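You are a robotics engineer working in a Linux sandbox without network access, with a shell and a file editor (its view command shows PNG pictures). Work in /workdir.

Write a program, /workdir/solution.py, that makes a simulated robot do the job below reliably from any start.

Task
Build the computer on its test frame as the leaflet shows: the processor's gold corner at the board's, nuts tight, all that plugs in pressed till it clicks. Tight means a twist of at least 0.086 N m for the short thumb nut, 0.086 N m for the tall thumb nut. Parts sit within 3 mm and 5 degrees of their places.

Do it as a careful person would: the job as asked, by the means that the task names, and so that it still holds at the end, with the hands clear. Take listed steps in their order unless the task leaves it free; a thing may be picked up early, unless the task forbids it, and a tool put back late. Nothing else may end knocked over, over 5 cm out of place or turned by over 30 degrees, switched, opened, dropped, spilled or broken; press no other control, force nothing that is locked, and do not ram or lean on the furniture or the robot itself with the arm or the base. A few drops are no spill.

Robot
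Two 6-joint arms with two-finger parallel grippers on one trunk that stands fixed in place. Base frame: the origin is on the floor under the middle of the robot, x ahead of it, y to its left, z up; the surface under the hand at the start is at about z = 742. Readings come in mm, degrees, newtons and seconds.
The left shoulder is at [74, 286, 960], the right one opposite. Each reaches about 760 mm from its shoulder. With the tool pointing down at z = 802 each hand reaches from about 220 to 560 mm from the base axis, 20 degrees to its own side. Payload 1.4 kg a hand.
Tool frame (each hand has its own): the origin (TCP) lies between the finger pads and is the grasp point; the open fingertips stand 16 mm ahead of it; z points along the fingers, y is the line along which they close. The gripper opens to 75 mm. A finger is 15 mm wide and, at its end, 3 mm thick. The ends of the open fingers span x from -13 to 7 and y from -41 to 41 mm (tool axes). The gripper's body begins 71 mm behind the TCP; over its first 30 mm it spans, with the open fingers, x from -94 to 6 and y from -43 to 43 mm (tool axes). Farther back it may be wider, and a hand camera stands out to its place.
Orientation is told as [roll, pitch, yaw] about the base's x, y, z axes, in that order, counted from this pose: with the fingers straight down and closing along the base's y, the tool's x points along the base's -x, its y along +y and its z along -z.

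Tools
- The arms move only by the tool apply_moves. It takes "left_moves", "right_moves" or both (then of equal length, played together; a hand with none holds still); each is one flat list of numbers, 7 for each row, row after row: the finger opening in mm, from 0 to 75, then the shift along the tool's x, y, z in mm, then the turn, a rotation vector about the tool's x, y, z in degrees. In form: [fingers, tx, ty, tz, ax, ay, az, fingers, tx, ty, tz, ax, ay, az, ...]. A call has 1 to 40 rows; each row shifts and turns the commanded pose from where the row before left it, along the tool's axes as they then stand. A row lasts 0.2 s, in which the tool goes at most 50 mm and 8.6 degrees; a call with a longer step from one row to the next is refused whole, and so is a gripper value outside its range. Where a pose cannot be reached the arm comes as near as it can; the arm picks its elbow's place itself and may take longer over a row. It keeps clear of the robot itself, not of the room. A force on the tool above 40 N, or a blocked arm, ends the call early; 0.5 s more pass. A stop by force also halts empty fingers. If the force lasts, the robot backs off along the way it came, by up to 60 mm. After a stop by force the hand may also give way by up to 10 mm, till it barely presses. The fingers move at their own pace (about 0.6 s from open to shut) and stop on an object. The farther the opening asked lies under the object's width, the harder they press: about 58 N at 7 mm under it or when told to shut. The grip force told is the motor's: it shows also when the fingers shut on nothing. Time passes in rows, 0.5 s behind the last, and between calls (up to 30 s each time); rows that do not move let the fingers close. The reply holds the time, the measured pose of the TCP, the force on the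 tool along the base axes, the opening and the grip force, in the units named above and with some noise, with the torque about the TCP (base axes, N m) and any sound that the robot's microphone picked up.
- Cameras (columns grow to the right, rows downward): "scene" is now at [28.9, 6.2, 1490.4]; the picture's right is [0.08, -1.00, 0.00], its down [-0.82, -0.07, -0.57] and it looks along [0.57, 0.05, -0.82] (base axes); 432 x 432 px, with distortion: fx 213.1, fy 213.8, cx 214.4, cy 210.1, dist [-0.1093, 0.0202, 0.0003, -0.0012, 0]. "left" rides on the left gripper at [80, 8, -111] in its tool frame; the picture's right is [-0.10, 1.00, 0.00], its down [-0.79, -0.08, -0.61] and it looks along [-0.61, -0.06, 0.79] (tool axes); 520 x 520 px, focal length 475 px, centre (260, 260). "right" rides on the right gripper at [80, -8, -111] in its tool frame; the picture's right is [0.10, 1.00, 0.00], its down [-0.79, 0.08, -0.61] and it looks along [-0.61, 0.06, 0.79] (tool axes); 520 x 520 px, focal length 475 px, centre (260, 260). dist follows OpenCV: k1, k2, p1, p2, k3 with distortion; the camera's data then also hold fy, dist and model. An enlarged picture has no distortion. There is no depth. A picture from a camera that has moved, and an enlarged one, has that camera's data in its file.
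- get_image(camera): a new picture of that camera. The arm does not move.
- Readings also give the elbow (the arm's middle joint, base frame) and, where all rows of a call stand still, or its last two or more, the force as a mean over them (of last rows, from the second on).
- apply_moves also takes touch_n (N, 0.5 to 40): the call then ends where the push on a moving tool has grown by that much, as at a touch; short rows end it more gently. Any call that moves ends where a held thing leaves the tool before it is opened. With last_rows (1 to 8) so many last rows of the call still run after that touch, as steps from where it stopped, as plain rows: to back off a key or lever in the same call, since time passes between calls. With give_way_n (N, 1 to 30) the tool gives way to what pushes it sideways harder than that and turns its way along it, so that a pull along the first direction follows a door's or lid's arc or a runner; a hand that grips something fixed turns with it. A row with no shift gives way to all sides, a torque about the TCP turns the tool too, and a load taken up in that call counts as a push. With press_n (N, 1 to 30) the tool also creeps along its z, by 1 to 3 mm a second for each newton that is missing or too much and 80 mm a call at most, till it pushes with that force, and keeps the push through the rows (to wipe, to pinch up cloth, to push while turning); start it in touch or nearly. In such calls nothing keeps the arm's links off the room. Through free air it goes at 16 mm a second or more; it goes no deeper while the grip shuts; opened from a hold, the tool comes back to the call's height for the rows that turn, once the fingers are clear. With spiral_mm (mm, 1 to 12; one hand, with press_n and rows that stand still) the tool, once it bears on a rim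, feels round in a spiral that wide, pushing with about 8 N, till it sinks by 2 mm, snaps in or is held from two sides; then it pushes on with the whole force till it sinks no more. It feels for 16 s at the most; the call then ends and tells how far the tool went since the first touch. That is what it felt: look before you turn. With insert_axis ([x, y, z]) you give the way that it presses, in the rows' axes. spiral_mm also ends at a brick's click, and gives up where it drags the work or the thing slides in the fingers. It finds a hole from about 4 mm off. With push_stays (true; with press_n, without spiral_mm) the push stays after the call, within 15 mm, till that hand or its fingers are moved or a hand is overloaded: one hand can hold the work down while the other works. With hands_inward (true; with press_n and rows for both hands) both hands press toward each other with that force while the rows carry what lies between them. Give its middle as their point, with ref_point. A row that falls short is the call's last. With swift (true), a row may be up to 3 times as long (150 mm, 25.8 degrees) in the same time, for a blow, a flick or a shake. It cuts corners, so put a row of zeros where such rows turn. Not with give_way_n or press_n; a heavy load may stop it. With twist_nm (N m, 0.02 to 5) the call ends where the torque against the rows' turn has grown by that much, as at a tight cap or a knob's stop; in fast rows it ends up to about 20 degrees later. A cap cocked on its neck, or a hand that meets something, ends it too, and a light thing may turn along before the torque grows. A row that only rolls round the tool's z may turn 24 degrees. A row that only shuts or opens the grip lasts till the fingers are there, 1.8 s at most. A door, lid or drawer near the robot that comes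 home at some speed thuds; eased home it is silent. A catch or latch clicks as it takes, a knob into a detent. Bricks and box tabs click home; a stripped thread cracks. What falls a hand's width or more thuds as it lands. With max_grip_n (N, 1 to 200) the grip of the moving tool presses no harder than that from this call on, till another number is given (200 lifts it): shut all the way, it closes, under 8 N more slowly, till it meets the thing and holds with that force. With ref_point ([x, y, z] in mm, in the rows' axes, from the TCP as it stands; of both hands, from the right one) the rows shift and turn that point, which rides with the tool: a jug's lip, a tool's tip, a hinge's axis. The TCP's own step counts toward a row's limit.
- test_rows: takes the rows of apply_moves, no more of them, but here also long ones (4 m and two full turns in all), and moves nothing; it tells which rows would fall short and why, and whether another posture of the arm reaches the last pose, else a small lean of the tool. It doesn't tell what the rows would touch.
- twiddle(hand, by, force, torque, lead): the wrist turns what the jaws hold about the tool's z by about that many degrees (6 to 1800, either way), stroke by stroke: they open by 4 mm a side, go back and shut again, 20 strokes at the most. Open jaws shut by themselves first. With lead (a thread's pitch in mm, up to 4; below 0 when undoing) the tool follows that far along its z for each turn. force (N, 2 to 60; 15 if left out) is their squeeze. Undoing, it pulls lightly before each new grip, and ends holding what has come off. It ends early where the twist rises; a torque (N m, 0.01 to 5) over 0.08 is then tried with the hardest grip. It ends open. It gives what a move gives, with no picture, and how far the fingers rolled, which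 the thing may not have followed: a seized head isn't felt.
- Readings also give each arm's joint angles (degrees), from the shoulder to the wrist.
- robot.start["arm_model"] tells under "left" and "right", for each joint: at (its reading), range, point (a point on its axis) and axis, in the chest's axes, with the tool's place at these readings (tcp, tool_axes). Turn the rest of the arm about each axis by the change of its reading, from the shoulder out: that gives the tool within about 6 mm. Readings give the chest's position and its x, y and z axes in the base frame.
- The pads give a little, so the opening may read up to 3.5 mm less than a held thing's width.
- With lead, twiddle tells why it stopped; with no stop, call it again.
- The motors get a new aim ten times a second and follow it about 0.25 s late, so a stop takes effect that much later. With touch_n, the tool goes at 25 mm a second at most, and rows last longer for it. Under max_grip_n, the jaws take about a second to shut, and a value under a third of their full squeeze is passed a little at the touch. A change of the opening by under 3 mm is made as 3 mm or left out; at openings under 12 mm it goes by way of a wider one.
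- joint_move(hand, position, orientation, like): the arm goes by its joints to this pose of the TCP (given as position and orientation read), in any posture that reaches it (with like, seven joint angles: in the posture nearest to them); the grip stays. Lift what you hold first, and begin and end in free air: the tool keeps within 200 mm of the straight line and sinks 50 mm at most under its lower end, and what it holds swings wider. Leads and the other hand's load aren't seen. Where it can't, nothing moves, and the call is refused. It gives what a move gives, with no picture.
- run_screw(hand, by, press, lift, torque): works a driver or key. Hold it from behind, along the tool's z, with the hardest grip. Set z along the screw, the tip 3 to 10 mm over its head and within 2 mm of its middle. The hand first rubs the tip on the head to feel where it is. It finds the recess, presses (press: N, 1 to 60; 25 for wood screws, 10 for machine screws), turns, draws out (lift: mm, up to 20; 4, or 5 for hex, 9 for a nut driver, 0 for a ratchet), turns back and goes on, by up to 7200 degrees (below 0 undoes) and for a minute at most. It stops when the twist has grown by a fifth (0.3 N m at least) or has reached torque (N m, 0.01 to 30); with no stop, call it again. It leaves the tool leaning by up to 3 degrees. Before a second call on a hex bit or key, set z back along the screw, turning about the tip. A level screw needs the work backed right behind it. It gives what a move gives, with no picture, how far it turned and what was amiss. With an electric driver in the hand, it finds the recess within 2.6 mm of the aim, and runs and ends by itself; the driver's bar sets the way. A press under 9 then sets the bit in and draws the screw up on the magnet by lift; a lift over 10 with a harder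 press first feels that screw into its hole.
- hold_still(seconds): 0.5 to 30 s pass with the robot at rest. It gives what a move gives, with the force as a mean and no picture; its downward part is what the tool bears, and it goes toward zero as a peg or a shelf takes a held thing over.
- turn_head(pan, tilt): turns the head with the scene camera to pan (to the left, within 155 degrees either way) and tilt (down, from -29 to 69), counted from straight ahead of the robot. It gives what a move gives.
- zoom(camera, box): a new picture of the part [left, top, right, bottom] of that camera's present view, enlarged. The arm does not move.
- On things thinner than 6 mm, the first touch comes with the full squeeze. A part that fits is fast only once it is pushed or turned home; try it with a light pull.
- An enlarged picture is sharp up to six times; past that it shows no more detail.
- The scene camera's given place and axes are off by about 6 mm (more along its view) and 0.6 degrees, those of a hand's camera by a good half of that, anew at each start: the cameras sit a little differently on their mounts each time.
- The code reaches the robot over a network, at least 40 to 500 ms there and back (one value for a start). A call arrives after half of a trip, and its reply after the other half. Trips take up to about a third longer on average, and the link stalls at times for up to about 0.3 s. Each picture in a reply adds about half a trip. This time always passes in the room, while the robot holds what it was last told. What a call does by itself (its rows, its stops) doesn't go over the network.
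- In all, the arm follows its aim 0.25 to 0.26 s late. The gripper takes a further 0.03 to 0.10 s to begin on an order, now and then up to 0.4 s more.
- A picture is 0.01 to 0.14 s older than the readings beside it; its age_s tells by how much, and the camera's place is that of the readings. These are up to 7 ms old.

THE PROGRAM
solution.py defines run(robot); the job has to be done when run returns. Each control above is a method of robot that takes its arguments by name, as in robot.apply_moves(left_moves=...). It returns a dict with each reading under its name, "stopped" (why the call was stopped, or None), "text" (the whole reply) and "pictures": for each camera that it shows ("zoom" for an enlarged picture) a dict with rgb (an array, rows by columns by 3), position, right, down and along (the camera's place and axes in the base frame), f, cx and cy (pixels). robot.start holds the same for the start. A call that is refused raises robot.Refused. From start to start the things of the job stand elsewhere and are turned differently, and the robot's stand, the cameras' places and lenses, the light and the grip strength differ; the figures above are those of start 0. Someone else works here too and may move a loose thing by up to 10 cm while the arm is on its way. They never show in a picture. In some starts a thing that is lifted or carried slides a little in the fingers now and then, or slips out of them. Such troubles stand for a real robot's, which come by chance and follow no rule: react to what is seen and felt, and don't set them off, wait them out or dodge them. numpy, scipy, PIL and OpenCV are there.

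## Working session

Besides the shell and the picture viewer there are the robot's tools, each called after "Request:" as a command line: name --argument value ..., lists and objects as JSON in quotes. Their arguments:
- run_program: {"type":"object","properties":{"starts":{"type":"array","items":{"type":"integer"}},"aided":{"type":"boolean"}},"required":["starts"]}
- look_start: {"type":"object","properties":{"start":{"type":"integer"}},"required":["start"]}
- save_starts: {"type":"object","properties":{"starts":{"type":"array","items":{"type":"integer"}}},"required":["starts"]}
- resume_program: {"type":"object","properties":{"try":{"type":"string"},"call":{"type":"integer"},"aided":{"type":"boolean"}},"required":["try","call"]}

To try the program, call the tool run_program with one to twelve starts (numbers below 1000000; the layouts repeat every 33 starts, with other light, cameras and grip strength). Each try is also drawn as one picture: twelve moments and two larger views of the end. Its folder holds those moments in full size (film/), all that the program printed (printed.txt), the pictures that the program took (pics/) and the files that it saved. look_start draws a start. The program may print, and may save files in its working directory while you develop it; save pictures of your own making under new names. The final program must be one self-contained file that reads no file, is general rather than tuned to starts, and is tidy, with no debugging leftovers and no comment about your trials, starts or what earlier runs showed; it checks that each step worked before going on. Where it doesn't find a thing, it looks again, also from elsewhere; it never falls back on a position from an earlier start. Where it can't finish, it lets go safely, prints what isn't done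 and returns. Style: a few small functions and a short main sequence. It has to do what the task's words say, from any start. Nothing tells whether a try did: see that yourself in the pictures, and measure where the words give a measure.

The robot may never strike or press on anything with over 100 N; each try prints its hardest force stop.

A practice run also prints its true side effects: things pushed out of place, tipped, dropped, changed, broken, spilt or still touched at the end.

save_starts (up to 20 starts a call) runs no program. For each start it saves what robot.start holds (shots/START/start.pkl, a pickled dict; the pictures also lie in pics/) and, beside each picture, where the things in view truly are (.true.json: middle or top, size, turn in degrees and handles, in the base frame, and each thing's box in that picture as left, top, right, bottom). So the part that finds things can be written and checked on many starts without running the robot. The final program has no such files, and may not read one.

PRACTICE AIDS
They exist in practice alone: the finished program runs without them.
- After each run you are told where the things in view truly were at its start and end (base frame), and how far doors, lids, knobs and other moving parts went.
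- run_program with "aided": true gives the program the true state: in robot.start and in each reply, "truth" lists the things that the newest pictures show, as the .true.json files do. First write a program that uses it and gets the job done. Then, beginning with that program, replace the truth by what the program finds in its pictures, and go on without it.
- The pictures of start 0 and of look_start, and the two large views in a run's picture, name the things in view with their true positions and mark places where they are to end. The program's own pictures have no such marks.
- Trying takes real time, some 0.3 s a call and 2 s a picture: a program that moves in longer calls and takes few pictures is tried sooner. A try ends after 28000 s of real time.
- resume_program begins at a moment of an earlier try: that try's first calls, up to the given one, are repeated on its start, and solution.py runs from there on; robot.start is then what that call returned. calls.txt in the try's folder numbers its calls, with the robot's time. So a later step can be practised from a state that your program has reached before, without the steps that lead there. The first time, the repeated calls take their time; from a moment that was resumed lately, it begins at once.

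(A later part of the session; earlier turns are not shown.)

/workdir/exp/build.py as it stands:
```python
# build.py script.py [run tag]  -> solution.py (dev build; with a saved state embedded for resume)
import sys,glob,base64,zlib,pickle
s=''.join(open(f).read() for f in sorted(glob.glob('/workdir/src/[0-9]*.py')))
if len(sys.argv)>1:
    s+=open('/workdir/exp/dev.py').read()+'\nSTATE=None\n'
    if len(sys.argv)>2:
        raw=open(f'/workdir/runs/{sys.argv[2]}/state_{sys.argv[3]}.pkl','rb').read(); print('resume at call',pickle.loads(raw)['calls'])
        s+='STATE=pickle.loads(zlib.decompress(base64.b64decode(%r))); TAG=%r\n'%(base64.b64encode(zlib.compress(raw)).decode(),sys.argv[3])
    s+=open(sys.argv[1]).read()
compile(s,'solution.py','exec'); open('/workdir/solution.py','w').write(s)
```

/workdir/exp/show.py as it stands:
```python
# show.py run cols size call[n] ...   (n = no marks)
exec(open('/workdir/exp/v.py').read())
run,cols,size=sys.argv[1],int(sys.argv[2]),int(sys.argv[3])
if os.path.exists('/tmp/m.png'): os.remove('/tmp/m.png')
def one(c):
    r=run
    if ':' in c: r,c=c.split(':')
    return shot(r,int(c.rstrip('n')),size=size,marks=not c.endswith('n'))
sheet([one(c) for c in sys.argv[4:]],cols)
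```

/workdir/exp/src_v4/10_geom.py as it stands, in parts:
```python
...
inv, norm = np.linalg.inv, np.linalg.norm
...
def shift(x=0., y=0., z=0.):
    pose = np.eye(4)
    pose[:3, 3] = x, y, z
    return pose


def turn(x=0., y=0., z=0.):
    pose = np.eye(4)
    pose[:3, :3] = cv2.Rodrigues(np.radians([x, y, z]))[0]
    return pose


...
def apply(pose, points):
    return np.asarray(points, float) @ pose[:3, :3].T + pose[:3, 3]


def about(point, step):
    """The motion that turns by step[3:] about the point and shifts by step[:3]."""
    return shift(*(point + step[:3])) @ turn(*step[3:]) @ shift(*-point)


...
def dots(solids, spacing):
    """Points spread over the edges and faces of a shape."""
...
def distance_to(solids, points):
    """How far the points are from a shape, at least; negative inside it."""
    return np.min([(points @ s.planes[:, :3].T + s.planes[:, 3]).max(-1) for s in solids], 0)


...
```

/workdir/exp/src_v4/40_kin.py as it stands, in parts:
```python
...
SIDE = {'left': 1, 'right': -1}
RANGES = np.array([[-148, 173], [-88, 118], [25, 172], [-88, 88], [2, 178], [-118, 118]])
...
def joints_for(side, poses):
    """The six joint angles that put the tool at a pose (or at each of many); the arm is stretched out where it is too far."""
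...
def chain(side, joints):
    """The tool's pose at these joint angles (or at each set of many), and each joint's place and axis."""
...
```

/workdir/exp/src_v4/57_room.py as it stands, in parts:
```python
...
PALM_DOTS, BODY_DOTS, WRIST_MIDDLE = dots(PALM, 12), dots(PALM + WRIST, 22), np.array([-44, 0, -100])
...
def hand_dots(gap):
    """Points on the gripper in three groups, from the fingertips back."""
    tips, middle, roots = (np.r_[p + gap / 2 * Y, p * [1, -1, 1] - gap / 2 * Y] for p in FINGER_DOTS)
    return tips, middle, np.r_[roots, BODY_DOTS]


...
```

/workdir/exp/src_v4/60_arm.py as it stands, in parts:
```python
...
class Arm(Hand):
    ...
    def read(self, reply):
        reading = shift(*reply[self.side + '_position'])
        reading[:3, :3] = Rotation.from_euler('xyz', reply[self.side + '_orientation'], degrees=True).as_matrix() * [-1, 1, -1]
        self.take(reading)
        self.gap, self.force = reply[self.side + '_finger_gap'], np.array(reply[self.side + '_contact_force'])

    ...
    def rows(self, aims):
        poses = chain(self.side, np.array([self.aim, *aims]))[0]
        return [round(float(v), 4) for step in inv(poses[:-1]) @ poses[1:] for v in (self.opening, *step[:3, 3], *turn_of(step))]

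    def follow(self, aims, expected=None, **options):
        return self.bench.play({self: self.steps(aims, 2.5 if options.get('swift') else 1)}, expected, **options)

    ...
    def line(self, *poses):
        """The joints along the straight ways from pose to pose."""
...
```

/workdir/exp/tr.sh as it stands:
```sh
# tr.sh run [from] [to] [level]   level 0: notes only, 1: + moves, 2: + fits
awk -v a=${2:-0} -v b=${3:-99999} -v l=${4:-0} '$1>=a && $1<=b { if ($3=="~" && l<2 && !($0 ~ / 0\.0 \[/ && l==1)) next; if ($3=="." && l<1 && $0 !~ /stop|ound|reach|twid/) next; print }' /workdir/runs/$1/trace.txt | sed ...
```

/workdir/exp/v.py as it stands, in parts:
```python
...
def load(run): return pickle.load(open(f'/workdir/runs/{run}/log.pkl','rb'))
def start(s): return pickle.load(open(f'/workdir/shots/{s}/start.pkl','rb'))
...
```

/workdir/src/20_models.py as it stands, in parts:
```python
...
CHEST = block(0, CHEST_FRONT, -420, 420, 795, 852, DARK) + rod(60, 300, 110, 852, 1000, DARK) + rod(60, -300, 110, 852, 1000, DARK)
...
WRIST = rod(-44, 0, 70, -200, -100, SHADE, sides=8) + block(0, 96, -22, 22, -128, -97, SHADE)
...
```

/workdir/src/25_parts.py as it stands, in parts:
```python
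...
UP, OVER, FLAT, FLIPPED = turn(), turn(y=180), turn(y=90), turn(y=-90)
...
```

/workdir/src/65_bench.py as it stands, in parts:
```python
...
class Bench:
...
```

View /tmp/m.png

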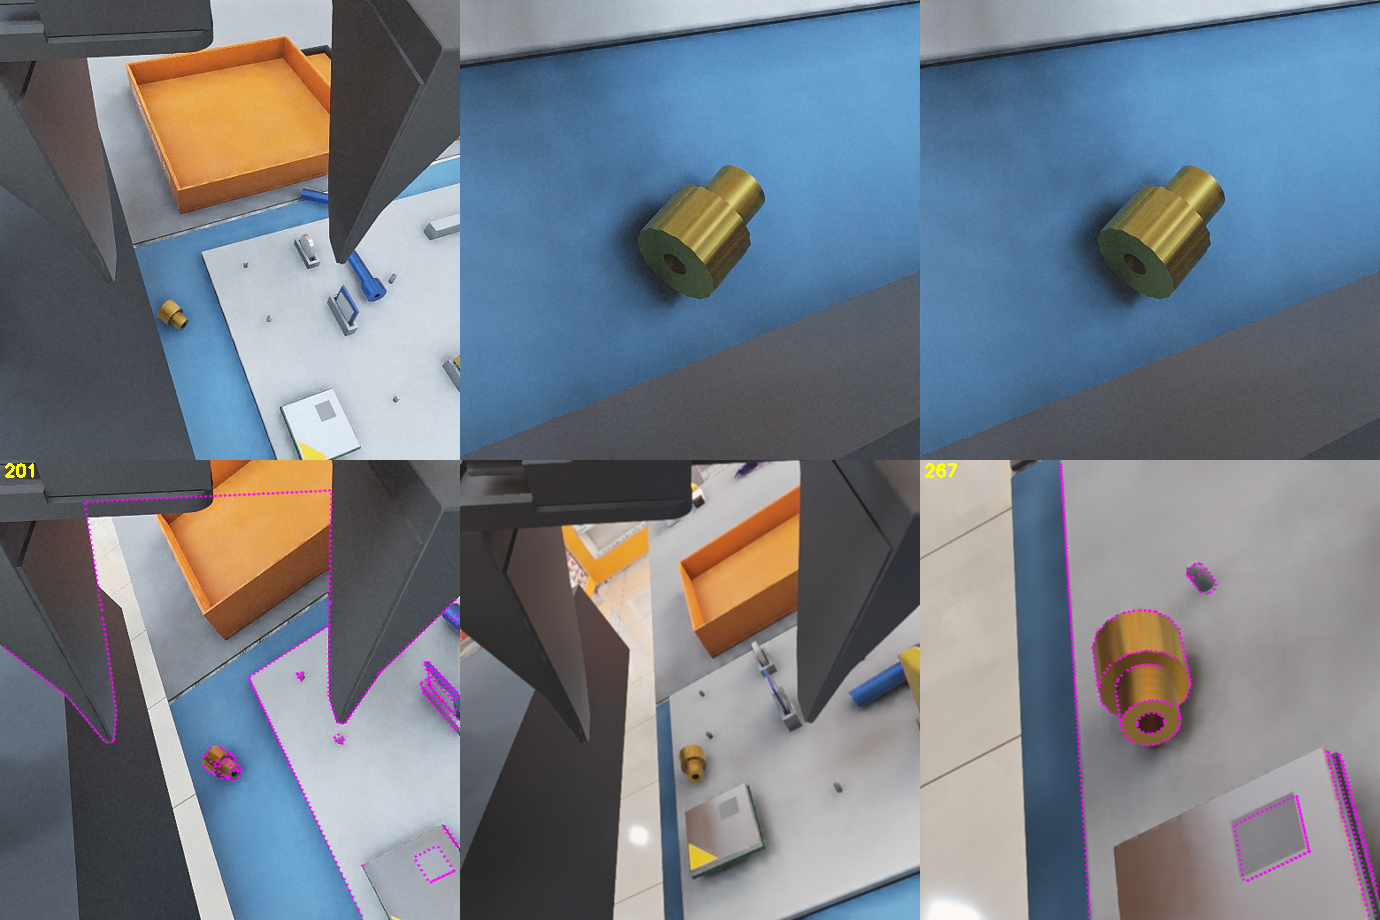

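```bash
cd /workdir && grep -h "out of reach" runs/02*/trace.txt | sed 's/.*out of reach/OOR/' | sed 's/[0-9.]\+/N/g' | sort | uniq -c | sort -rn | cut -c1-330 | head -12; grep -h "out of reach" runs/025_start2/trace.txt | head -2; grep -l test_rows exp/*.py; grep -c "robot's body" runs/02*/trace.txt | grep -v ':0'
```

```text
     11 OOR
      9 OOR, approached as far as the arm can: row N (row N: the arm would meet the robot's body; short by N mm and N degrees) left joints allow a turn about the tool's z of: [N, -N]
      2 OOR, approached as far as the arm can: row N (row N: the arm would meet the robot's body; short by N mm and N degrees) left joints allow a turn about the tool's z of: [N, N]
      1 OOR, approached as far as the arm can: row N (row N: the arm would meet the robot's body; short by N mm and N degrees) right joints allow a turn about the tool's z of: [N, N]
      1 OOR, approached as far as the arm can: row N (row N: the arm would meet the robot's body; short by N mm and N degrees) right joints allow a turn about the tool's z of: [N, -N]
      1 OOR, approached as far as the arm can: row N (row N: the arm would meet the other arm; short by N mm and N degrees) right joints allow a turn about the tool's z of: [N, N]
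      1 OOR, approached as far as the arm can: row N (row N: the arm would meet the other arm; short by N mm and N degrees) left joints allow a turn about the tool's z of: [N, -N]
268 t590    . apply l n27 p[189.2 319.3 856.6] F[ 1.3 -1.   2.6] g31.0 left hand out of reach, approached as far as the arm can: row 26 (row 26: the arm would meet the robot's body; short by 19.0 mm and 0.0 degrees) left joints allow a turn about the tool's z of: [50.0, -40.0]
268 t590 TROUBLE a pose was out of reach
exp/e3.py
exp/r4.py
runs/021_start4/trace.txt:5
runs/024_start16/trace.txt:1
runs/025_start18/trace.txt:1
runs/025_start19/trace.txt:2
runs/025_start2/trace.txt:4
```

```bash
cd /workdir && cat exp/r4.py; grep -h -B3 "robot's body" runs/021_start4/trace.txt runs/024_start16/trace.txt runs/025_start18/trace.txt runs/025_start19/trace.txt | grep -v ' ~ ' | cut -c1-260 | grep "body\|way\|STEP\|watcher" | cut -c1-220
```

```text
def run(robot):
    bench=Bench(robot); rng=np.random.default_rng(int(abs(robot.start['left_position'][0])*1000)%1000); out=[]
    L,R=bench.arms
    for arm in bench.arms: arm.follow(arm.line(shift(330,330*SIDE[arm.side],1000)@OVER)) if arm is R else None
    L.follow(L.line(shift(330,330,1000)@OVER))
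    for n in range(150):
        while True:
            c=rng.uniform((280,-120,790),(480,120,920)); ways={}
            for arm in bench.arms:
                s=SIDE[arm.side]; Rr=turn(z=rng.uniform(-180,180)); Rr=turn(*rng.normal(0,18,2),0)@Rr@OVER
                d=apply(turn(z=n*37%120-60),Y*s)
                qs=joints_for(arm.side,np.array([shift(*(c+d*k))@Rr for k in np.linspace(200,0,21)]))
                if np.isfinite(strain(qs)).all() and abs(np.diff(qs,axis=0)).max()<8: ways[arm]=np.r_[np.linspace(arm.aim,qs[0],7)[1:],qs[1:]]
            if len(ways)==2: break
        try: r=robot.test_rows(**{a.side+'_moves':a.rows(w) for a,w in ways.items()})
        except Exception as e: out.append((None,None,str(e))); continue
        out.append((ways[L],ways[R],r['text']))
    pickle.dump(out,open('meet.pkl','wb')); print(out[0][2][:500]); print(out[1][2][:300])
1645 t3478    . apply l n4 p[339.  -88.2 804.7] F[-0.5  2.5  8.7] g17.0 left hand out of reach, approached as far as the arm can: row 2 (row 2: the arm would meet the robot's body; short by 7.0 mm and 1.0 degrees) left j
1646 t3479    . apply l n3 p[339.4 -88.  804.5] F[ 0.4  1.  11.2] g17.0 left hand out of reach, approached as far as the arm can: row 1 (row 1: the arm would meet the robot's body; short by 17.0 mm and 1.0 degrees) left 
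1647 t3480    . apply l n3 p[339.4 -88.  804.5] F[ 0.4  0.8 11.3] g17.0 left hand out of reach, approached as far as the arm can: row 1 (row 1: the arm would meet the robot's body; short by 17.0 mm and 1.0 degrees) left 
1648 t3480    . apply l n3 p[339.4 -87.9 804.6] F[-1.3  3.   9.8] g17.0 left hand out of reach, approached as far as the arm can: row 1 (row 1: the arm would meet the robot's body; short by 16.0 mm and 1.0 degrees) left 
1649 t3481    . apply l n3 p[339.4 -87.9 804.6] F[-1.5  2.  11. ] g17.0 left hand out of reach, approached as far as the arm can: row 1 (row 1: the arm would meet the robot's body; short by 17.0 mm and 1.0 degrees) left 
122 t230    . apply r n6 p[307.  -31.6 871.6] F[1.4 0.4 0.5] g20.4 right hand out of reach, approached as far as the arm can: row 5 (row 5: the arm would meet the robot's body; short by 4.0 mm and 1.0 degrees) right join
1134 t1870    . apply r n4 p[ 406.6 -112.6  832.2] F[ 1.8 -0.1 22.5] g5.9 right hand out of reach, approached as far as the arm can: row 2 (row 2: the arm would meet the robot's body; short by 7.0 mm and 1.0 degrees) rig
877 t1719    . apply l n4 p[ 364.4 -191.   823.9] F[-1.1  2.1 14.7] g14.1 left hand out of reach, approached as far as the arm can: row 3 (row 3: the arm would meet the robot's body; short by 8.0 mm and 1.0 degrees) left
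887 t1732    . apply l n4 p[ 363.8 -191.2  823.9] F[-0.3  0.4 14.5] g14.1 left hand out of reach, approached as far as the arm can: row 4 (row 4: the arm would meet the robot's body; short by 8.0 mm and 1.0 degrees) left
```

```bash
cd /workdir && cat > exp/r7.py <<'EOF'
def run(robot):
    bench=Bench(robot); rng=np.random.default_rng(int(abs(robot.start['left_position'][0]*1000+robot.start['left_position'][1]*7777))%100000); out=[]
    for arm in bench.arms[::-1]: arm.follow(arm.line(shift(330,400*SIDE[arm.side],1000)@OVER))
    for n in range(330):
        arm=bench.arms[n%4==3]; s=SIDE[arm.side]; arm.opening=[20,45,75][n%3]
        while True:
            if n%5<3:
                Rr=turn(*rng.normal(0,16,2),0)@turn(y=rng.uniform(0,20))@turn(z=rng.uniform(-120,120))@OVER; y=rng.uniform(-50,440)*s; z=rng.uniform(745,790) if n%2 else rng.uniform(750,900)
                P=np.array([shift(x,y,z)@Rr for x in np.linspace(320,120,33)])
            else:
                Rr=turn(*rng.normal(0,25,2),0)@turn(z=rng.uniform(-180,180))@OVER; p=shift(rng.uniform(230,520),rng.uniform(-220,400)*s,rng.uniform(780,900))@Rr
                st=np.r_[rng.normal(0,40,2),-abs(rng.normal(0,60)),rng.normal(0,25,3)]
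                P=np.array([about(p[:3,3],st*k)@p for k in np.linspace(0,1,33)])
            qs=joints_for(arm.side,P); ok=((qs>RANGES[:,0]+1)&(qs<RANGES[:,1]-1)).all(1); k=ok.argmin() if not ok.all() else 33
            qs=qs[:k]
            if k>10 and abs(np.diff(qs,axis=0)).max()<12: break
        way=np.r_[np.linspace(arm.aim,qs[0],8)[1:],qs[1:]]
        try: r=robot.test_rows(**{arm.side+'_moves':arm.rows(way)})
        except Exception as e: out.append((arm.side,arm.opening,None,str(e))); continue
        out.append((arm.side,arm.opening,way,r['text']))
    pickle.dump(out,open('body.pkl','wb')); print(out[0][3][:500]); print(out[1][3][:300])
EOF
python exp/build.py exp/r7.py
```

```text
(no output)
```

Request:
run_program --starts '[0,1,2,3]' --aided true

```text
start 0: the program ran to its end; ended at 45 s after 332 calls; force stops 0; side effects: none; picture: runs/026_start0/film.png
truly, at the start (base frame, mm): test frame middle [434.0, 8.0, 758.0], turned -88.0 degrees; main board middle [531.0, 303.0, 779.0], turned -87.0 degrees; processor middle [304.0, 235.0, 758.0], turned 3.0 degrees; finned cooler middle [246.0, 104.0, 759.0], turned -43.0 degrees; power supply middle [370.0, -347.0, 788.0], turned -89.0 degrees; tall thumb nut middle [427.0, 414.0, 752.0], turned 89.0 degrees; memory module middle [434.0, -189.0, 766.0], turned -91.0 degrees; solid state drive middle [579.0, -192.0, 798.0], turned -91.0 degrees; aerial middle [592.0, -298.0, 802.0], turned -91.0 degrees; tall thumb nut middle [386.0, 284.0, 754.0], turned -167.0 degrees; memory module middle [433.0, -231.0, 766.0], turned -91.0 degrees; solid state drive middle [578.0, -237.0, 798.0], turned -91.0 degrees; aerial middle [591.0, -353.0, 802.0], turned -91.0 degrees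; graphics card middle [432.0, -278.0, 782.0], turned -91.0 degrees; cooler fan middle [298.0, -266.0, 755.0], turned -143.0 degrees; beeper middle [614.0, 121.0, 748.0], turned -38.0 degrees
truly, at the end (base frame, mm): test frame middle [434.0, 8.0, 758.0], turned -88.0 degrees; main board middle [531.0, 303.0, 779.0], turned -87.0 degrees; processor middle [304.0, 235.0, 758.0], turned 3.0 degrees; finned cooler middle [246.0, 104.0, 759.0], turned -43.0 degrees; power supply middle [370.0, -347.0, 788.0], turned -89.0 degrees; tall thumb nut middle [427.0, 414.0, 752.0], turned 89.0 degrees; memory module middle [434.0, -189.0, 766.0], turned -91.0 degrees; solid state drive middle [579.0, -192.0, 798.0], turned -91.0 degrees; aerial middle [592.0, -298.0, 802.0], turned -91.0 degrees; tall thumb nut middle [386.0, 284.0, 754.0], turned -167.0 degrees; memory module middle [433.0, -231.0, 766.0], turned -91.0 degrees; solid state drive middle [578.0, -237.0, 798.0], turned -91.0 degrees; aerial middle [591.0, -353.0, 802.0], turned -91.0 degrees; graphics card middle [432.0, -278.0, 782.0], turned -91.0 degrees; cooler fan middle [298.0, -266.0, 755.0], turned -143.0 degrees; beeper middle [614.0, 121.0, 748.0], turned -38.0 degrees
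left hand would fall short: row 30, 31, 32, 33, 34, 35, 36, 37, 38, 39 (row 30: the arm would meet the robot's body; short by 6.0 mm and 0.0 degrees; no clear posture reaches the last pose from here)
left hand would fall short: row 22, 23, 24, 25, 26, 27, 28, 29, 30, 31, 32, 33, 34, 35, 36, 37, 38, 39 (row 22: the arm would meet the robot's body; short by 8.0 mm and 0.0 degrees; no clear posture reaches the last pose from here)

start 1: the program ran to its end; ended at 144 s after 332 calls; force stops 0; side effects: none; picture: runs/026_start1/film.png
truly, at the start (base frame, mm): test frame middle [458.0, -1.0, 758.0], turned 3.0 degrees; main board middle [510.0, 252.0, 779.0], turned -90.0 degrees; processor middle [280.0, 197.0, 758.0], turned 0.0 degrees; finned cooler middle [271.0, -232.0, 765.0], turned -63.0 degrees; power supply middle [468.0, -351.0, 788.0], turned -82.0 degrees; tall thumb nut middle [391.0, 364.0, 752.0], turned 154.0 degrees; memory module middle [432.0, -193.0, 766.0], turned -82.0 degrees; solid state drive middle [576.0, -174.0, 798.0], turned -82.0 degrees; aerial middle [604.0, -276.0, 802.0], turned -82.0 degrees; tall thumb nut middle [360.0, 242.0, 754.0], turned -149.0 degrees; memory module middle [437.0, -235.0, 766.0], turned -82.0 degrees; solid state drive middle [582.0, -219.0, 798.0], turned -82.0 degrees; aerial middle [612.0, -331.0, 802.0], turned -82.0 degrees; graphics card middle [444.0, -282.0, 782.0], turned -82.0 degrees; cooler fan middle [284.0, -365.0, 755.0], turned -108.0 degrees; boot stick middle [388.0, 197.0, 773.0], turned -90.0 degrees
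truly, at the end (base frame, mm): test frame middle [458.0, -1.0, 758.0], turned 3.0 degrees; main board middle [510.0, 252.0, 779.0], turned -90.0 degrees; processor middle [280.0, 197.0, 758.0], turned 0.0 degrees; finned cooler middle [271.0, -232.0, 765.0], turned -63.0 degrees; power supply middle [468.0, -351.0, 788.0], turned -82.0 degrees; tall thumb nut middle [391.0, 364.0, 752.0], turned 154.0 degrees; memory module middle [432.0, -193.0, 766.0], turned -82.0 degrees; solid state drive middle [576.0, -174.0, 798.0], turned -82.0 degrees; aerial middle [604.0, -276.0, 802.0], turned -82.0 degrees; tall thumb nut middle [360.0, 242.0, 754.0], turned -149.0 degrees; memory module middle [437.0, -235.0, 766.0], turned -82.0 degrees; solid state drive middle [582.0, -219.0, 798.0], turned -82.0 degrees; aerial middle [612.0, -331.0, 802.0], turned -82.0 degrees; graphics card middle [444.0, -282.0, 782.0], turned -82.0 degrees; cooler fan middle [284.0, -365.0, 755.0], turned -108.0 degrees; boot stick middle [388.0, 197.0, 773.0], turned -90.0 degrees
left hand would fall short: row 30, 31, 32, 33, 34, 35, 36, 37, 38, 39 (row 30: the arm would meet the robot's body; short by 8.0 mm and 0.0 degrees; no clear posture reaches the last pose from here)
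left hand would fall short: row 31, 32, 33, 34, 35, 36, 37, 38, 39 (row 31: the arm would meet the robot's body; short by 5.0 mm and 0.0 degrees; no clear posture reaches the last pose from here; it does with the tool turned by [-10.0, 11.0, 0.0] degrees about the base axes)

start 2: the program ran to its end; ended at 89 s after 332 calls; force stops 0; side effects: none; picture: runs/026_start2/film.png
truly, at the start (base frame, mm): test frame middle [429.0, 19.0, 758.0], turned 83.0 degrees; main board middle [428.0, 312.0, 779.0], turned -91.0 degrees; processor middle [197.0, 261.0, 758.0], turned -1.0 degrees; finned cooler middle [207.0, -175.0, 765.0], turned -46.0 degrees; power supply middle [390.0, -354.0, 788.0], turned -90.0 degrees; short thumb nut middle [223.0, 408.0, 756.0], turned -171.0 degrees; tall thumb nut middle [304.0, 390.0, 769.0], turned -91.0 degrees; memory module middle [375.0, -192.0, 766.0], turned -90.0 degrees; solid state drive middle [520.0, -193.0, 798.0], turned -90.0 degrees; aerial middle [535.0, -298.0, 802.0], turned -90.0 degrees; tall thumb nut middle [305.0, 309.0, 755.0], turned -177.0 degrees; memory module middle [375.0, -234.0, 766.0], turned -90.0 degrees; solid state drive middle [520.0, -238.0, 798.0], turned -90.0 degrees; aerial middle [535.0, -353.0, 802.0], turned -90.0 degrees; graphics card middle [375.0, -281.0, 782.0], turned -90.0 degrees; cooler fan middle [188.0, -359.0, 754.0], turned -103.0 degrees
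truly, at the end (base frame, mm): test frame middle [429.0, 19.0, 758.0], turned 83.0 degrees; main board middle [428.0, 312.0, 779.0], turned -91.0 degrees; processor middle [197.0, 261.0, 758.0], turned -1.0 degrees; finned cooler middle [207.0, -175.0, 765.0], turned -46.0 degrees; power supply middle [390.0, -354.0, 788.0], turned -90.0 degrees; short thumb nut middle [223.0, 408.0, 756.0], turned -171.0 degrees; tall thumb nut middle [304.0, 390.0, 769.0], turned -91.0 degrees; memory module middle [375.0, -192.0, 766.0], turned -90.0 degrees; solid state drive middle [520.0, -193.0, 798.0], turned -90.0 degrees; aerial middle [535.0, -298.0, 802.0], turned -90.0 degrees; tall thumb nut middle [305.0, 309.0, 755.0], turned -177.0 degrees; memory module middle [375.0, -234.0, 766.0], turned -90.0 degrees; solid state drive middle [520.0, -238.0, 798.0], turned -90.0 degrees; aerial middle [535.0, -353.0, 802.0], turned -90.0 degrees; graphics card middle [375.0, -281.0, 782.0], turned -90.0 degrees; cooler fan middle [188.0, -359.0, 754.0], turned -103.0 degrees
every row is in reach
left hand would fall short: row 24, 25, 26, 27, 28, 29, 30, 31, 32, 33, 34, 35, 36, 37, 38 (row 24: the arm would meet the robot's body; short by 6.0 mm and 0.0 degrees; no clear posture reaches the last pose from here)

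start 3: the program ran to its end; ended at 32 s after 332 calls; force stops 0; side effects: none; picture: runs/026_start3/film.png
truly, at the start (base frame, mm): test frame middle [549.0, -93.0, 758.0], turned -86.0 degrees; main board middle [569.0, 205.0, 779.0], turned -95.0 degrees; processor middle [335.0, 171.0, 758.0], turned -5.0 degrees; finned cooler middle [305.0, -438.0, 765.0], turned 37.0 degrees; power supply middle [490.0, -454.0, 788.0], turned -90.0 degrees; short thumb nut middle [267.0, 270.0, 750.0], turned 123.0 degrees; tall thumb nut middle [362.0, 288.0, 755.0], turned -106.0 degrees; memory module middle [475.0, -292.0, 766.0], turned -90.0 degrees; solid state drive middle [620.0, -293.0, 798.0], turned -90.0 degrees; aerial middle [635.0, -398.0, 802.0], turned -90.0 degrees; short thumb nut middle [273.0, 151.0, 750.0], turned -135.0 degrees; tall thumb nut middle [401.0, 194.0, 755.0], turned 92.0 degrees; memory module middle [475.0, -334.0, 766.0], turned -90.0 degrees; solid state drive middle [620.0, -338.0, 798.0], turned -90.0 degrees; graphics card middle [475.0, -381.0, 782.0], turned -90.0 degrees; cooler fan middle [340.0, -113.0, 749.0], turned -163.0 degrees
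truly, at the end (base frame, mm): test frame middle [549.0, -93.0, 758.0], turned -86.0 degrees; main board middle [569.0, 205.0, 779.0], turned -95.0 degrees; processor middle [335.0, 171.0, 758.0], turned -5.0 degrees; finned cooler middle [305.0, -438.0, 765.0], turned 37.0 degrees; power supply middle [490.0, -454.0, 788.0], turned -90.0 degrees; short thumb nut middle [267.0, 270.0, 750.0], turned 123.0 degrees; tall thumb nut middle [362.0, 288.0, 755.0], turned -106.0 degrees; memory module middle [475.0, -292.0, 766.0], turned -90.0 degrees; solid state drive middle [620.0, -293.0, 798.0], turned -90.0 degrees; aerial middle [635.0, -398.0, 802.0], turned -90.0 degrees; short thumb nut middle [273.0, 151.0, 750.0], turned -135.0 degrees; tall thumb nut middle [401.0, 194.0, 755.0], turned 92.0 degrees; memory module middle [475.0, -334.0, 766.0], turned -90.0 degrees; solid state drive middle [620.0, -338.0, 798.0], turned -90.0 degrees; aerial middle [635.0, -453.0, 802.0], turned -90.0 degrees; graphics card middle [475.0, -381.0, 782.0], turned -90.0 degrees
left hand would fall short: row 36, 37, 38, 39 (row 36: the arm would meet the robot's body; short by 7.0 mm and 0.0 degrees; no clear posture reaches the last pose from here)
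left hand would fall short: row 26, 27, 28, 29, 30, 31, 32, 33, 34, 35, 36, 37, 38, 39 (row 26: the arm would meet the robot's body; short by 4.0 mm and 0.0 degrees; no clear posture reaches the last pose from here)
```

```bash
cd /workdir && cat > /tmp/b.py <<'EOF'
exec(open('/workdir/exp/v.py').read())
import re
D=[]
for s in range(4):
    for side,gap,way,text in pickle.load(open(f'runs/026_start{s}/body.pkl','rb')):
        if way is None: continue
        m=re.search(r'\(row (\d+): ([^;]*); short by ([\d.]+) mm and ([\d.]+)',text)
        D.append((side,gap,way,int(m[1]) if m else None,m[2] if m else '',float(m[3]) if m else 0))
print(len(D),collections.Counter(d[4] for d in D))
B=[];OK=[]
for side,gap,way,row,why,short in D:
    n=len(way) if row is None else row-1
    OK+= [(side,gap,q) for q in way[7:n]]
    if 'body' in why and row>8:
        q=way[row-2]; P0,P1=chain(side,way[row-2])[0],chain(side,way[row-1])[0]; L=norm(P1[:3,3]-P0[:3,3]); f=np.clip(1-short/L,0,1)
        B.append((side,gap,way[row-2]*(1-f)+way[row-1]*f,way[row-1]))
pickle.dump((B,OK),open('/tmp/body.pkl','wb')); print(len(B),len(OK))
def feats(side,gap,q):
    P=chain(side,q)[0]; t,m,r=hand_dots(gap); 
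    return [distance_to(CHEST[:1],apply(P,np.r_[t,m,r[:-len(BODY_DOTS)]])).min(),distance_to(CHEST[:1],apply(P,dots_palm)).min(),distance_to(CHEST[:1],apply(P,dots_cam)).min(),distance_to(CHEST[1:],apply(P,BODY_DOTS)).min()]
dots_palm=PALM_DOTS; dots_cam=dots(WRIST[1:],12)
F=np.array([feats(*b[:3]) for b in B]); np.set_printoptions(precision=0,suppress=True,linewidth=200)
print(np.percentile(F.min(1),[0,2,10,25,50,75,90,98,100]))
for k in range(4): print(k,(F.argmin(1)==k).sum(),np.percentile(F.min(1)[F.argmin(1)==k],[0,10,25,50,75,90,100]) if (F.argmin(1)==k).any() else '')
for b,f in list(zip(B,F)):
    if f.min()>32: P=chain(b[0],b[2])[0]; print(b[0],b[1],b[2],P[:3,3],f,apply(P,[80,0,-111]))
EOF
python /tmp/b.py | head -70
```

```text
1320 Counter({"the arm would meet the robot's body": 820, '': 500})
793 28603
[-22. -12.  -7.  -4.   1.   8.  12.  20.  52.]
0 458 [-16.  -6.  -3.   1.   9.  13.  25.]
1 181 [-20.  -4.   1.   6.   9.  12.  30.]
2 121 [-22. -11.  -7.  -4.  -0.   2.  52.]
3 33 [-17. -12.  -7.   3.  10.  16.  29.]
right 75 [ 67.  48. 129. -67. 155.  24.] [358.  38. 804.] [119.  89.  52. 201.] [237.  45. 741.]
```

```bash
cd /workdir && cat > /tmp/b2.py <<'EOF'
exec(open('/workdir/exp/v.py').read())
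from scipy.optimize import least_squares
B,OK=pickle.load(open('/tmp/body.pkl','rb')); np.set_printoptions(precision=1,suppress=True,linewidth=200)
PB=np.array([chain(b[0],b[2])[0] for b in B]); G=np.array([b[1] for b in B]); S=np.array([SIDE[b[0]] for b in B])
def sd(p,x=168,z0=795,z1=852,y1=420):
    d=np.stack([p[...,0]-x,np.maximum(z0-p[...,2],p[...,2]-z1),abs(p[...,1])-y1],-1); return norm(d.clip(0),axis=-1)+d.max(-1).clip(max=0)
for g in (None,75,45,20,0):
    F=np.array([sd(apply(P,np.concatenate(hand_dots(gap if g is None else g)))).min() for P,gap in zip(PB,G)]); k=F<30
    print(g,np.percentile(F[k],[2,10,25,50,75,90,98]),[np.median(F[k&(G==a)]).round(1) for a in (20,45,75)])
# carve: which tool-frame points are never within margin of the chest in OK poses
PO=np.array([chain(o[0],o[2])[0] for o in OK]); PO=np.r_[PO[PO[:,0,3]<300],PB]; print(len(PO))
pts=np.stack(np.meshgrid(np.arange(-120,121,4.),np.arange(-72,73,4.),np.arange(-160,41,8.),indexing='ij'),-1)
m=np.full(pts.shape[:3],99.)
for P in PB:
    m=np.minimum(m,sd(apply(P,pts)))
ims=[]
for k in range(pts.shape[2]):
    im=np.uint8(np.clip(128+m[:,:,k]*10,0,255)); im=cv2.applyColorMap(im,cv2.COLORMAP_JET); im=cv2.resize(im,None,fx=4,fy=4,interpolation=cv2.INTER_NEAREST)
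    z=pts[0,0,k,2]
    for p in np.concatenate(hand_dots(75)):
        if abs(p[2]-z)<4: cv2.circle(im,(int(p[1]+72+2),int(p[0]+120+2)),1,(255,255,255),-1)
    cv2.putText(im,'%d'%z,(2,14),0,.5,(255,255,255),1); ims.append(im)
ims=ims[:26]+[0*ims[0]]*(27-len(ims[:26]))
cv2.imwrite('/tmp/m.png',np.vstack([np.hstack(ims[i:i+9]) for i in (0,9,18)]))
EOF
python /tmp/b2.py
```

```text
None [-10.7  -6.4  -3.2   1.9   8.8  13.3  23.1] [np.float64(6.9), np.float64(5.6), np.float64(-3.1)]
75 [-11.5  -7.8  -5.5  -3.3  -1.1   2.8  14.7] [np.float64(-3.5), np.float64(-3.2), np.float64(-3.1)]
45 [-10.6  -4.7  -0.3   4.9   9.   11.3  18.1] [np.float64(4.2), np.float64(5.6), np.float64(4.9)]
20 [-10.6  -4.8   0.6   7.2  13.4  20.1  24.6] [np.float64(6.9), np.float64(8.0), np.float64(6.8)]
0 [-10.2  -4.5   0.5   7.2  13.5  24.1  29. ] [np.float64(7.2), np.float64(7.6), np.float64(7.0)]
16421
```

View /tmp/m.png

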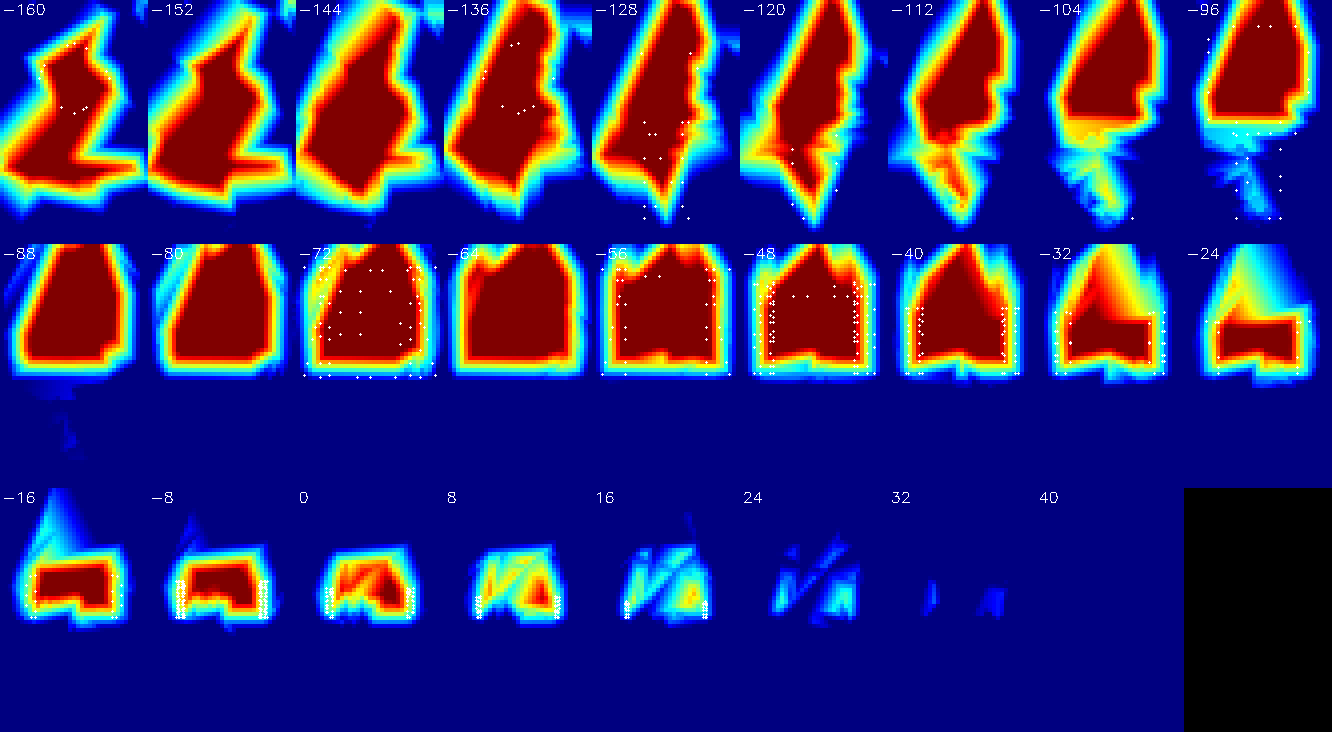

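```bash
cd /workdir && cat > /tmp/b3.py <<'EOF'
exec(open('/workdir/exp/v.py').read())
B,OK=pickle.load(open('/tmp/body.pkl','rb')); np.set_printoptions(precision=0,suppress=True,linewidth=200)
def sd(p,x=168,z0=795,z1=852,y1=420):
    d=np.stack([p[...,0]-x,np.maximum(z0-p[...,2],p[...,2]-z1),abs(p[...,1])-y1],-1); return norm(d.clip(0),axis=-1)+d.max(-1).clip(max=0)
H=np.r_[np.concatenate(hand_dots(75)),dots(WRIST,8)]
for side,gap,q,_ in B:
    P=chain(side,q)[0]; p=apply(P,H); d=sd(p).min()
    if d>4:
        r=norm(p[:,:2]-[60,300*SIDE[side]],axis=1); k=np.where(p[:,2]<1040,r,999).argmin()
        print(side[0],q,P[:3,3],'d%.0f r%.0f'%(d,r[k]),p[k],H[k])
print()
R=[]
for side,gap,q in OK:
    P=chain(side,q)[0]
    if P[0,3]<260:
        p=apply(P,H); r=norm(p[:,:2]-[60,300*SIDE[side]],axis=1); k=r.argmin(); R.append((r[k],p[k,2]))
R=np.array(R)
for z in range(840,1040,20):
    k=(R[:,1]>z)&(R[:,1]<z+20)
    if k.any(): print(z,k.sum(),np.sort(R[k,0])[:6])
EOF
python /tmp/b3.py
```

```text
l [-10.  -4. 144.  45.  88.  21.] [201. 303. 838.] d5 r61 [117. 279. 945.] [ 96.  22. -97.]
l [ 55.  12. 134.  50. 120. -65.] [267. 211. 864.] d8 r159 [197. 220. 929.] [  9. -66. -70.]
l [ 48. -14. 140.  53. 103.  -9.] [193. 217. 884.] d7 r51 [  99.  268. 1006.] [  96.  -22. -128.]
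l [ -2.  -2. 150.  34.  95.  23.] [205. 302. 809.] d8 r59 [112. 273. 907.] [ 96.  22. -97.]
l [ 45. -13. 141.  53.  91. -53.] [201. 211. 875.] d7 r105 [137. 228. 945.] [  9. -66. -70.]
l [-18.   4. 154.  20.  76. -15.] [214. 318. 779.] d7 r50 [105. 321. 899.] [  96.  -22. -128.]
l [  4.   4. 139.  68.  95. -15.] [136. 320. 882.] d10 r45 [ 102.  317. 1016.] [ 96. -22. -97.]
l [  3. -21. 147.  59.  94.  48.] [167. 274. 871.] d7 r61 [121. 309. 948.] [  9.  66. -70.]
l [  9.   4. 139.  49. 121.  15.] [214. 352. 853.] d37 r68 [128. 302. 947.] [ 96.  10. -97.]
l [-31.  -7. 141.  67.  99.  71.] [156. 340. 872.] d15 r60 [115. 326. 873.] [ 7. 40. 16.]
l [-11.  -2. 139.  62.  87.  90.] [208. 276. 860.] d5 r100 [156. 326. 923.] [-57.  60. -48.]
l [-23. -12. 150.  40.  78.  24.] [214. 307. 844.] d7 r60 [115. 276. 968.] [  96.   22. -128.]
l [ 32. -20. 141.  67.  88. -64.] [179. 266. 898.] d35 r68 [125. 279. 976.] [  9. -66. -70.]
l [-19. -42. 164.  34.  98.  73.] [226. 339. 848.] d5 r69 [ 123.  328. 1028.] [ -44.   35. -200.]
l [-45.  -7. 139.  64.  90.  25.] [145. 358. 882.] d13 r54 [ 114.  299. 1003.] [ 96.  22. -97.]
l [-29.  -6. 142.  67.  81.  31.] [155. 297. 888.] d21 r53 [113. 305. 879.] [ 7. 40. 16.]
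l [  5.  -2. 134.  66.  70.  -8.] [173. 239. 896.] d15 r56 [ 115.  292. 1008.] [ 96.   2. -97.]
l [ 28. -18. 139.  59. 108.  25.] [201. 262. 899.] d33 r48 [ 93. 265. 984.] [ 96.  22. -97.]
l [ 18. -32. 149.  59.  99. -19.] [173. 307. 891.] d15 r29 [  76.  324. 1009.] [  84.  -22. -128.]
l [ -9. -32. 145.  67. 104. 101.] [195. 318. 896.] d25 r71 [130. 316. 947.] [-31.  60. -48.]
l [-14.  -9. 143.  40.  98.  18.] [229. 352. 849.] d32 r69 [129. 301. 965.] [  96.   22. -128.]
r [ 64.  50. 125. -54.  97. -79.] [339. 119. 762.] d10 r321 [203. -12. 842.] [ -34.   31. -200.]
l [-34. -47. 155.  54.  72.  28.] [193. 306. 896.] d12 r41 [ 97. 282. 996.] [  53.   22. -128.]
l [ 13.   9. 154.  15.  73.  11.] [193. 213. 770.] d6 r51 [104. 275. 890.] [  96.   22. -128.]
l [-26. -14. 142.  70.  77. -90.] [157. 353. 881.] d15 r67 [116. 337. 876.] [  7. -40.  16.]
l [ 27. -27. 147.  59.  98. -18.] [170. 287. 889.] d14 r27 [  76.  322. 1015.] [  96.  -22. -128.]
l [-26. -17. 139.  71. 103.  74.] [164. 347. 897.] d33 r66 [122. 323. 970.] [  8.  64. -59.]
l [ 88. -19. 161.   3. 131. -43.] [201.  97. 889.] d5 r107 [147. 238. 946.] [  96.  -22. -128.]
r [-24.   7. 148.  26. 123.  93.] [ 231. -433.  788.] d8 r146 [ 192. -363.  841.] [  9. -66. -70.]
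l [-65.  20. 140.  35.  79.  -3.] [150. 422. 781.] d9 r80 [ 97. 371. 896.] [ 96.   2. -97.]
l [ 14. -26. 147.  60.  97.  49.] [167. 260. 880.] d15 r61 [121. 300. 955.] [  9.  66. -70.]
l [ 19. -11. 144.  39.  62.   3.] [201. 165. 874.] d29 r67 [121. 273. 964.] [  96.   22. -128.]
l [ 26.  11. 129.  55.  62.  56.] [188. 115. 879.] d8 r160 [173. 187. 941.] [  9.  66. -70.]
l [ -0.   0. 141.  43.  76.  -4.] [220. 265. 839.] d42 r71 [131. 295. 938.] [ 96.   2. -97.]
l [-13.  -3. 138.  70.  95.  58.] [157. 301. 882.] d12 r54 [114. 308. 885.] [ 7. 40. 16.]
l [ -13.  -10.  139.   76.   73. -115.] [174. 316. 882.] d23 r69 [129. 294. 964.] [-57. -60. -48.]
l [ 23.   3. 145.  35.  85.   4.] [201. 222. 812.] d12 r67 [124. 280. 912.] [ 96.  22. -97.]
l [ 65.  46.  88.  77. 105. -67.] [262.  65. 835.] d6 r266 [229.  94. 834.] [ -7. -40.  16.]
r [-47.  20. 136.  36.  87.  65.] [ 231. -410.  780.] d6 r153 [ 182. -391.  850.] [  8. -64. -59.]
l [ 39. -11. 138.  51.  86.  -2.] [181. 189. 878.] d12 r64 [ 110.  260. 1003.] [  96.   -2. -128.]
l [ -9. -19. 147.  62.  90.  73.] [176. 276. 872.] d10 r67 [123. 279. 952.] [  9.  66. -70.]
l [ -1. -23. 145.  68. 104. 110.] [193. 303. 882.] d15 r70 [126. 322. 948.] [-57.  60. -48.]
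r [-45.  31. 136.  30.  79.  66.] [ 243. -379.  747.] d9 r149 [ 191. -371.  817.] [  8. -64. -59.]
l [ 46.  16. 117.  53.  72.  98.] [195.  24. 870.] d6 r220 [221. 151. 919.] [-99.  66. -70.]
l [  7. -22. 153.  36.  65. -23.] [207. 225. 854.] d12 r41 [100. 311. 939.] [  96.  -22. -128.]
l [-40. -16. 144.  62. 103.  59.] [145. 372. 871.] d7 r66 [103. 349. 955.] [  9.  66. -70.]
l [ 14.  -9. 147.  61.  69.  97.] [151. 173. 875.] d11 r57 [116. 289. 922.] [-97.  64. -59.]
l [-27.  -8. 135.  65.  86.   5.] [176. 342. 895.] d24 r47 [ 100.  325. 1009.] [ 96.  22. -97.]
l [-42.  16. 154.   9.  72.  59.] [251. 355. 762.] d6 r124 [174. 348. 819.] [  9.  66. -70.]
l [ 19. -18. 143.  69.  94. 104.] [170. 229. 884.] d23 r69 [127. 283. 950.] [-57.  60. -48.]
l [ -5.  -2. 158.  14. 101. -10.] [220. 353. 786.] d9 r46 [104. 313. 891.] [  96.  -22. -128.]
l [ 27. -20. 142.  70. 108.  92.] [170. 253. 889.] d28 r71 [112. 252. 955.] [  8.  64. -59.]
l [-60. -32. 146.  59.  90.  55.] [158. 395. 897.] d25 r65 [ 98. 352. 960.] [  9.  66. -70.]
r [-45.  28. 133.  33.  84.  25.] [ 218. -408.  760.] d7 r125 [ 174. -350.  878.] [ 96. -22. -97.]
l [-49.  -4. 142.  40.  79.  -1.] [198. 412. 842.] d10 r74 [108. 356. 963.] [  96.    4. -128.]
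l [ 40.  -8. 137.  52.  95.  -6.] [198. 211. 876.] d4 r67 [111. 256. 973.] [ 96. -22. -97.]
l [ 22.  -5. 142.  47.  97.  20.] [201. 250. 846.] d24 r61 [107. 261. 947.] [ 96.  22. -97.]
l [-37. -10. 138.  59.  69.   8.] [208. 329. 897.] d20 r52 [ 109.  317. 1014.] [  96.   22. -117.]
l [ -0. -23. 147.  53.  98. -36.] [192. 351. 880.] d6 r76 [ 103.  363. 1006.] [  84.  -22. -128.]
l [ 72.   7. 125.  58. 121.  89.] [175.  94. 867.] d4 r176 [118. 133. 933.] [  9.  66. -70.]
l [-31. -13. 142.  56.  90. -40.] [164. 393. 874.] d7 r93 [ 76. 391. 978.] [ 91. -22. -99.]
l [-26. -10. 139.  70.  85. -43.] [138. 353. 892.] d12 r58 [117. 314. 890.] [  7. -40.  16.]
l [ 27.  18. 123.  67.  86. -34.] [201. 240. 861.] d4 r123 [159. 227. 862.] [  7. -40.  16.]
l [ 21.  -8. 143.  42.  54. -18.] [186. 159. 872.] d25 r65 [118. 272. 965.] [  96.  -22. -128.]

840 856 [70. 76. 81. 82. 85. 89.]
860 976 [47. 53. 55. 55. 59. 59.]
880 1345 [41. 46. 46. 48. 49. 50.]
900 829 [52. 59. 59. 61. 61. 62.]
920 647 [42. 48. 50. 54. 56. 57.]
940 723 [61. 61. 64. 64. 66. 66.]
960 502 [54. 58. 60. 62. 63. 63.]
980 206 [43. 48. 49. 53. 54. 57.]
1000 331 [27. 30. 31. 34. 36. 38.]
1020 26 [33. 38. 44. 50. 58. 64.]
```

```bash
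cd /workdir && W=200 bash exp/tr.sh 025_start2 905 1010 0 | head -40; W=200 bash exp/tr.sh 025_start2 955 967 2 | head -40;  W=200 bash exp/tr.sh 025_start14 1062 1130 0 | head
```

```text
907 t1874 STEP 13 graphics card
907 t1874 STATE 13
907 t1874 way [('right', (14.5), array([-6.3, -2.8, 72.1]), 10), ('left', (60.0), array([9 , 58.6, 38.5]), 90)] 16.8 [296.5 -207 762.1]
917 t1908 grasp off [-0.5 -0.3 -0.7 -0.1 0.2 -0.1]
933 t1933 pass off [-0.7 0.3 -0.8 0 0.3 0.1]
952 t1980 way [('left', (60.0), array([9 , 58.6, 38.5]), 23), ('right', (14.5), array([-6.3, 0 , 72.3]), 78)] 8.57 [368.6 -97 765.4]
965 t2015 grasp off [-1.2 -0.9 0 -0.1 -0.1 -0.1]
966 t2016 TROUBLE the fingers missed the graphics card
986 t2046 TROUBLE no way is free to take the graphics card to its seat
999 t2061 TROUBLE no way is free to take the graphics card to its seat
955 t2006  l n38 p[270.1 -134.9 820.3] F[-0.2 1.3 0.5] g70.8
956 t2006 ~ 956 frame 0.49 [0.2 -0.3 0.3 -0.5 0 0] 0.2s
956 t2006 ~ 956 right tray 0.59 [-0.3 -0.1 -0.1 0 0 -0] 0.1s
957 t2006 ~ 957 graphics card 0.28 [0.2 -0.1 0.8 0.3 -1.5 -0.1] 0.3s
958 t2008  l n2 p[266.1 -140.3 804.9] F[2.3 -3.1 0] g70.8
959 t2008 ~ 959 graphics card 0.25 [-0.4 0 0 0 0 -0] 0.3s
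960 t2010  l n1 p[264 -141.7 803.2] F[2 -2.5 0] g70.8
961 t2011  l n2 p[258.8 -140 772] F[-2.1 3.6 1.4] g70.8
962 t2011 ~ 962 graphics card 0.25 [0.2 -0.1 0.4 0 0 -0] 0.4s
963 t2013  l n1 p[257.6 -140.6 772.3] F[-4.2 6.8 0.2] g70.8
964 t2014  l n1 p[260.9 -138.4 772.9] F[-3.2 3 -2.4] g70.8
965 t2015  l n1 p[257.7 -141.1 775.5] F[2.9 -4.2 -0.3] g70.8
965 t2015 grasp off [-1.2 -0.9 0 -0.1 -0.1 -0.1]
966 t2016  l n1 p[261.6 -139.5 774.9] F[2.1 -1.3 -0.7] g0.0
966 t2016 TROUBLE the fingers missed the graphics card
967 t2018  l n1 p[260.3 -141.5 779.6] F[3.7 -6 -1.5] g15.1
1062 t2000 pressed 16 [-3.1 -1.4 -5.1] [-8.4 -5.2 13.9]
1063 t2002 pressed 21 [-2.9 -2.5 -7.6] [-7.6 -5 18]
1063 t2002 off [3.1 3.2 -7.3 1 -0.9 -0.2]
1066 t2006 STEP 13 graphics card
1066 t2006 STATE 13
1066 t2006 way [('right', (14.5), array([-6.3, -2.5, 70.1]), 10), ('left', (60.0), array([7 , -62.3, 38.5]), 90)] 20.21 [340.5 -201 762]
1074 t2034 grasp off [-0.6 -0.1 -0.2 0 -0.2 -0.3]
1076 t2037  r n4 p[520 -289.6 865.1] F[-0.3 -1 -0.3] g0.0 stopped in row 4 (right hand): the held thing left the tool; the commanded pose is now the measured one
1076 t2037 TROUBLE the graphics card has slipped out of the hand
1098 t2066 TROUBLE no way is free to take the graphics card to its seat
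```

```bash
cd /workdir && W=200 bash exp/tr.sh 025_start2 933 953 2 | cut -c1-150; python exp/show.py 025_start2 4 350 948 950 952 957 962 984 986 025_start14:1071 025_start14:1095n 025_start14:1096  025_start14:1097n 025_start14:1098
```

```text
933 t1933  l n1 p[354.2 7.4 916.6] F[-1.7 -0.2 0.3] g70.5
933 t1933 pass off [-0.7 0.3 -0.8 0 0.3 0.1]
934 t1934  l n1 p[354.6 7.6 916.1] F[-0.5 -0.5 -0.3] g58.9
935 t1936  r n1 p[387.5 -50.2 947.7] F[0.3 -0.1 -0.7] g26.1
936 t1938  r n7 p[371.9 -88.1 1037.1] F[-1 0.6 -1] g26.1
937 t1946  r n39 p[152.3 -518.7 1000.7] F[1 -1.1 -0.7] g26.1
938 t1951  l n19 p[257 -147.7 796.5] F[-0.7 1.9 -0.7] g58.9
939 t1951 ~ 939 frame 0.53 [-1.3 0.4 0.2 -1.2 -0.3 0.5] 0.3s
939 t1951 ~ 939 right tray 0.57 [0 1.1 -1.3 0.2 0.1 0.1] 0.1s
940 t1951 ~ 940 graphics card 0.62 [-0.4 -0.8 1.4 -0.3 0 -0.2] 0.1s
941 t1954  l n2 p[259 -149 779.3] F[0 -1.8 0.1] g58.9
942 t1955  l n4 p[257.9 -145.1 766.4] F[-1.3 2.8 1.5] g58.9
943 t1957  l n4 p[258.2 -145 766.4] F[0.3 -0.1 1.1] g58.9
944 t1958  l n1 p[257.9 -144 765.2] F[0.1 -0.2 0.9] g70.8
945 t1959  l n4 p[260.2 -145.7 815.1] F[4.1 -10.9 -2] g70.8
946 t1968  l n40 p[152.5 521.7 1004.2] F[1.2 1.5 0.9] g70.8
947 t1973  r n21 p[245.1 -264.7 915] F[0.8 0.1 0.6] g74.8
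948 t1973 ~ 948 frame 0.37 [-0.8 0.3 -0.6 -0.1 0 0.1] 0.5s
948 t1973 ~ 948 main board 0.36 [-0.1 -0.1 0 0 0 0] 0.4s
948 t1973 ~ 948 right tray 0.48 [0.3 -0.9 0.3 0 0 0] 0.0s
950 t1980  r n23 p[284.4 -121.8 905.5] F[0.1 -1.5 0.3] g74.8
951 t1980 ~ 951 main board 0.52 [-1.3 0.5 -0.5 -0.1 0.1 -0] 0.1s
951 t1980 ~ 951 right tray 0.47 [0.6 -0.3 2.7 -0.4 -0.1 0.2] 0.0s
952 t1980 ~ 952 graphics card 0.37 [0 -0.3 0.1 0.5 -0.9 -0] 0.2s
952 t1980 way [('left', (60.0), array([9 , 58.6, 38.5]), 23), ('right', (14.5), array([-6.3, 0 , 72.3]), 78)] 8.57 [368.6 -97 765.4]
953 t1995  r n40 p[205.7 -494.6 987.9] F[0.5 0.2 -1.4] g74.8
```

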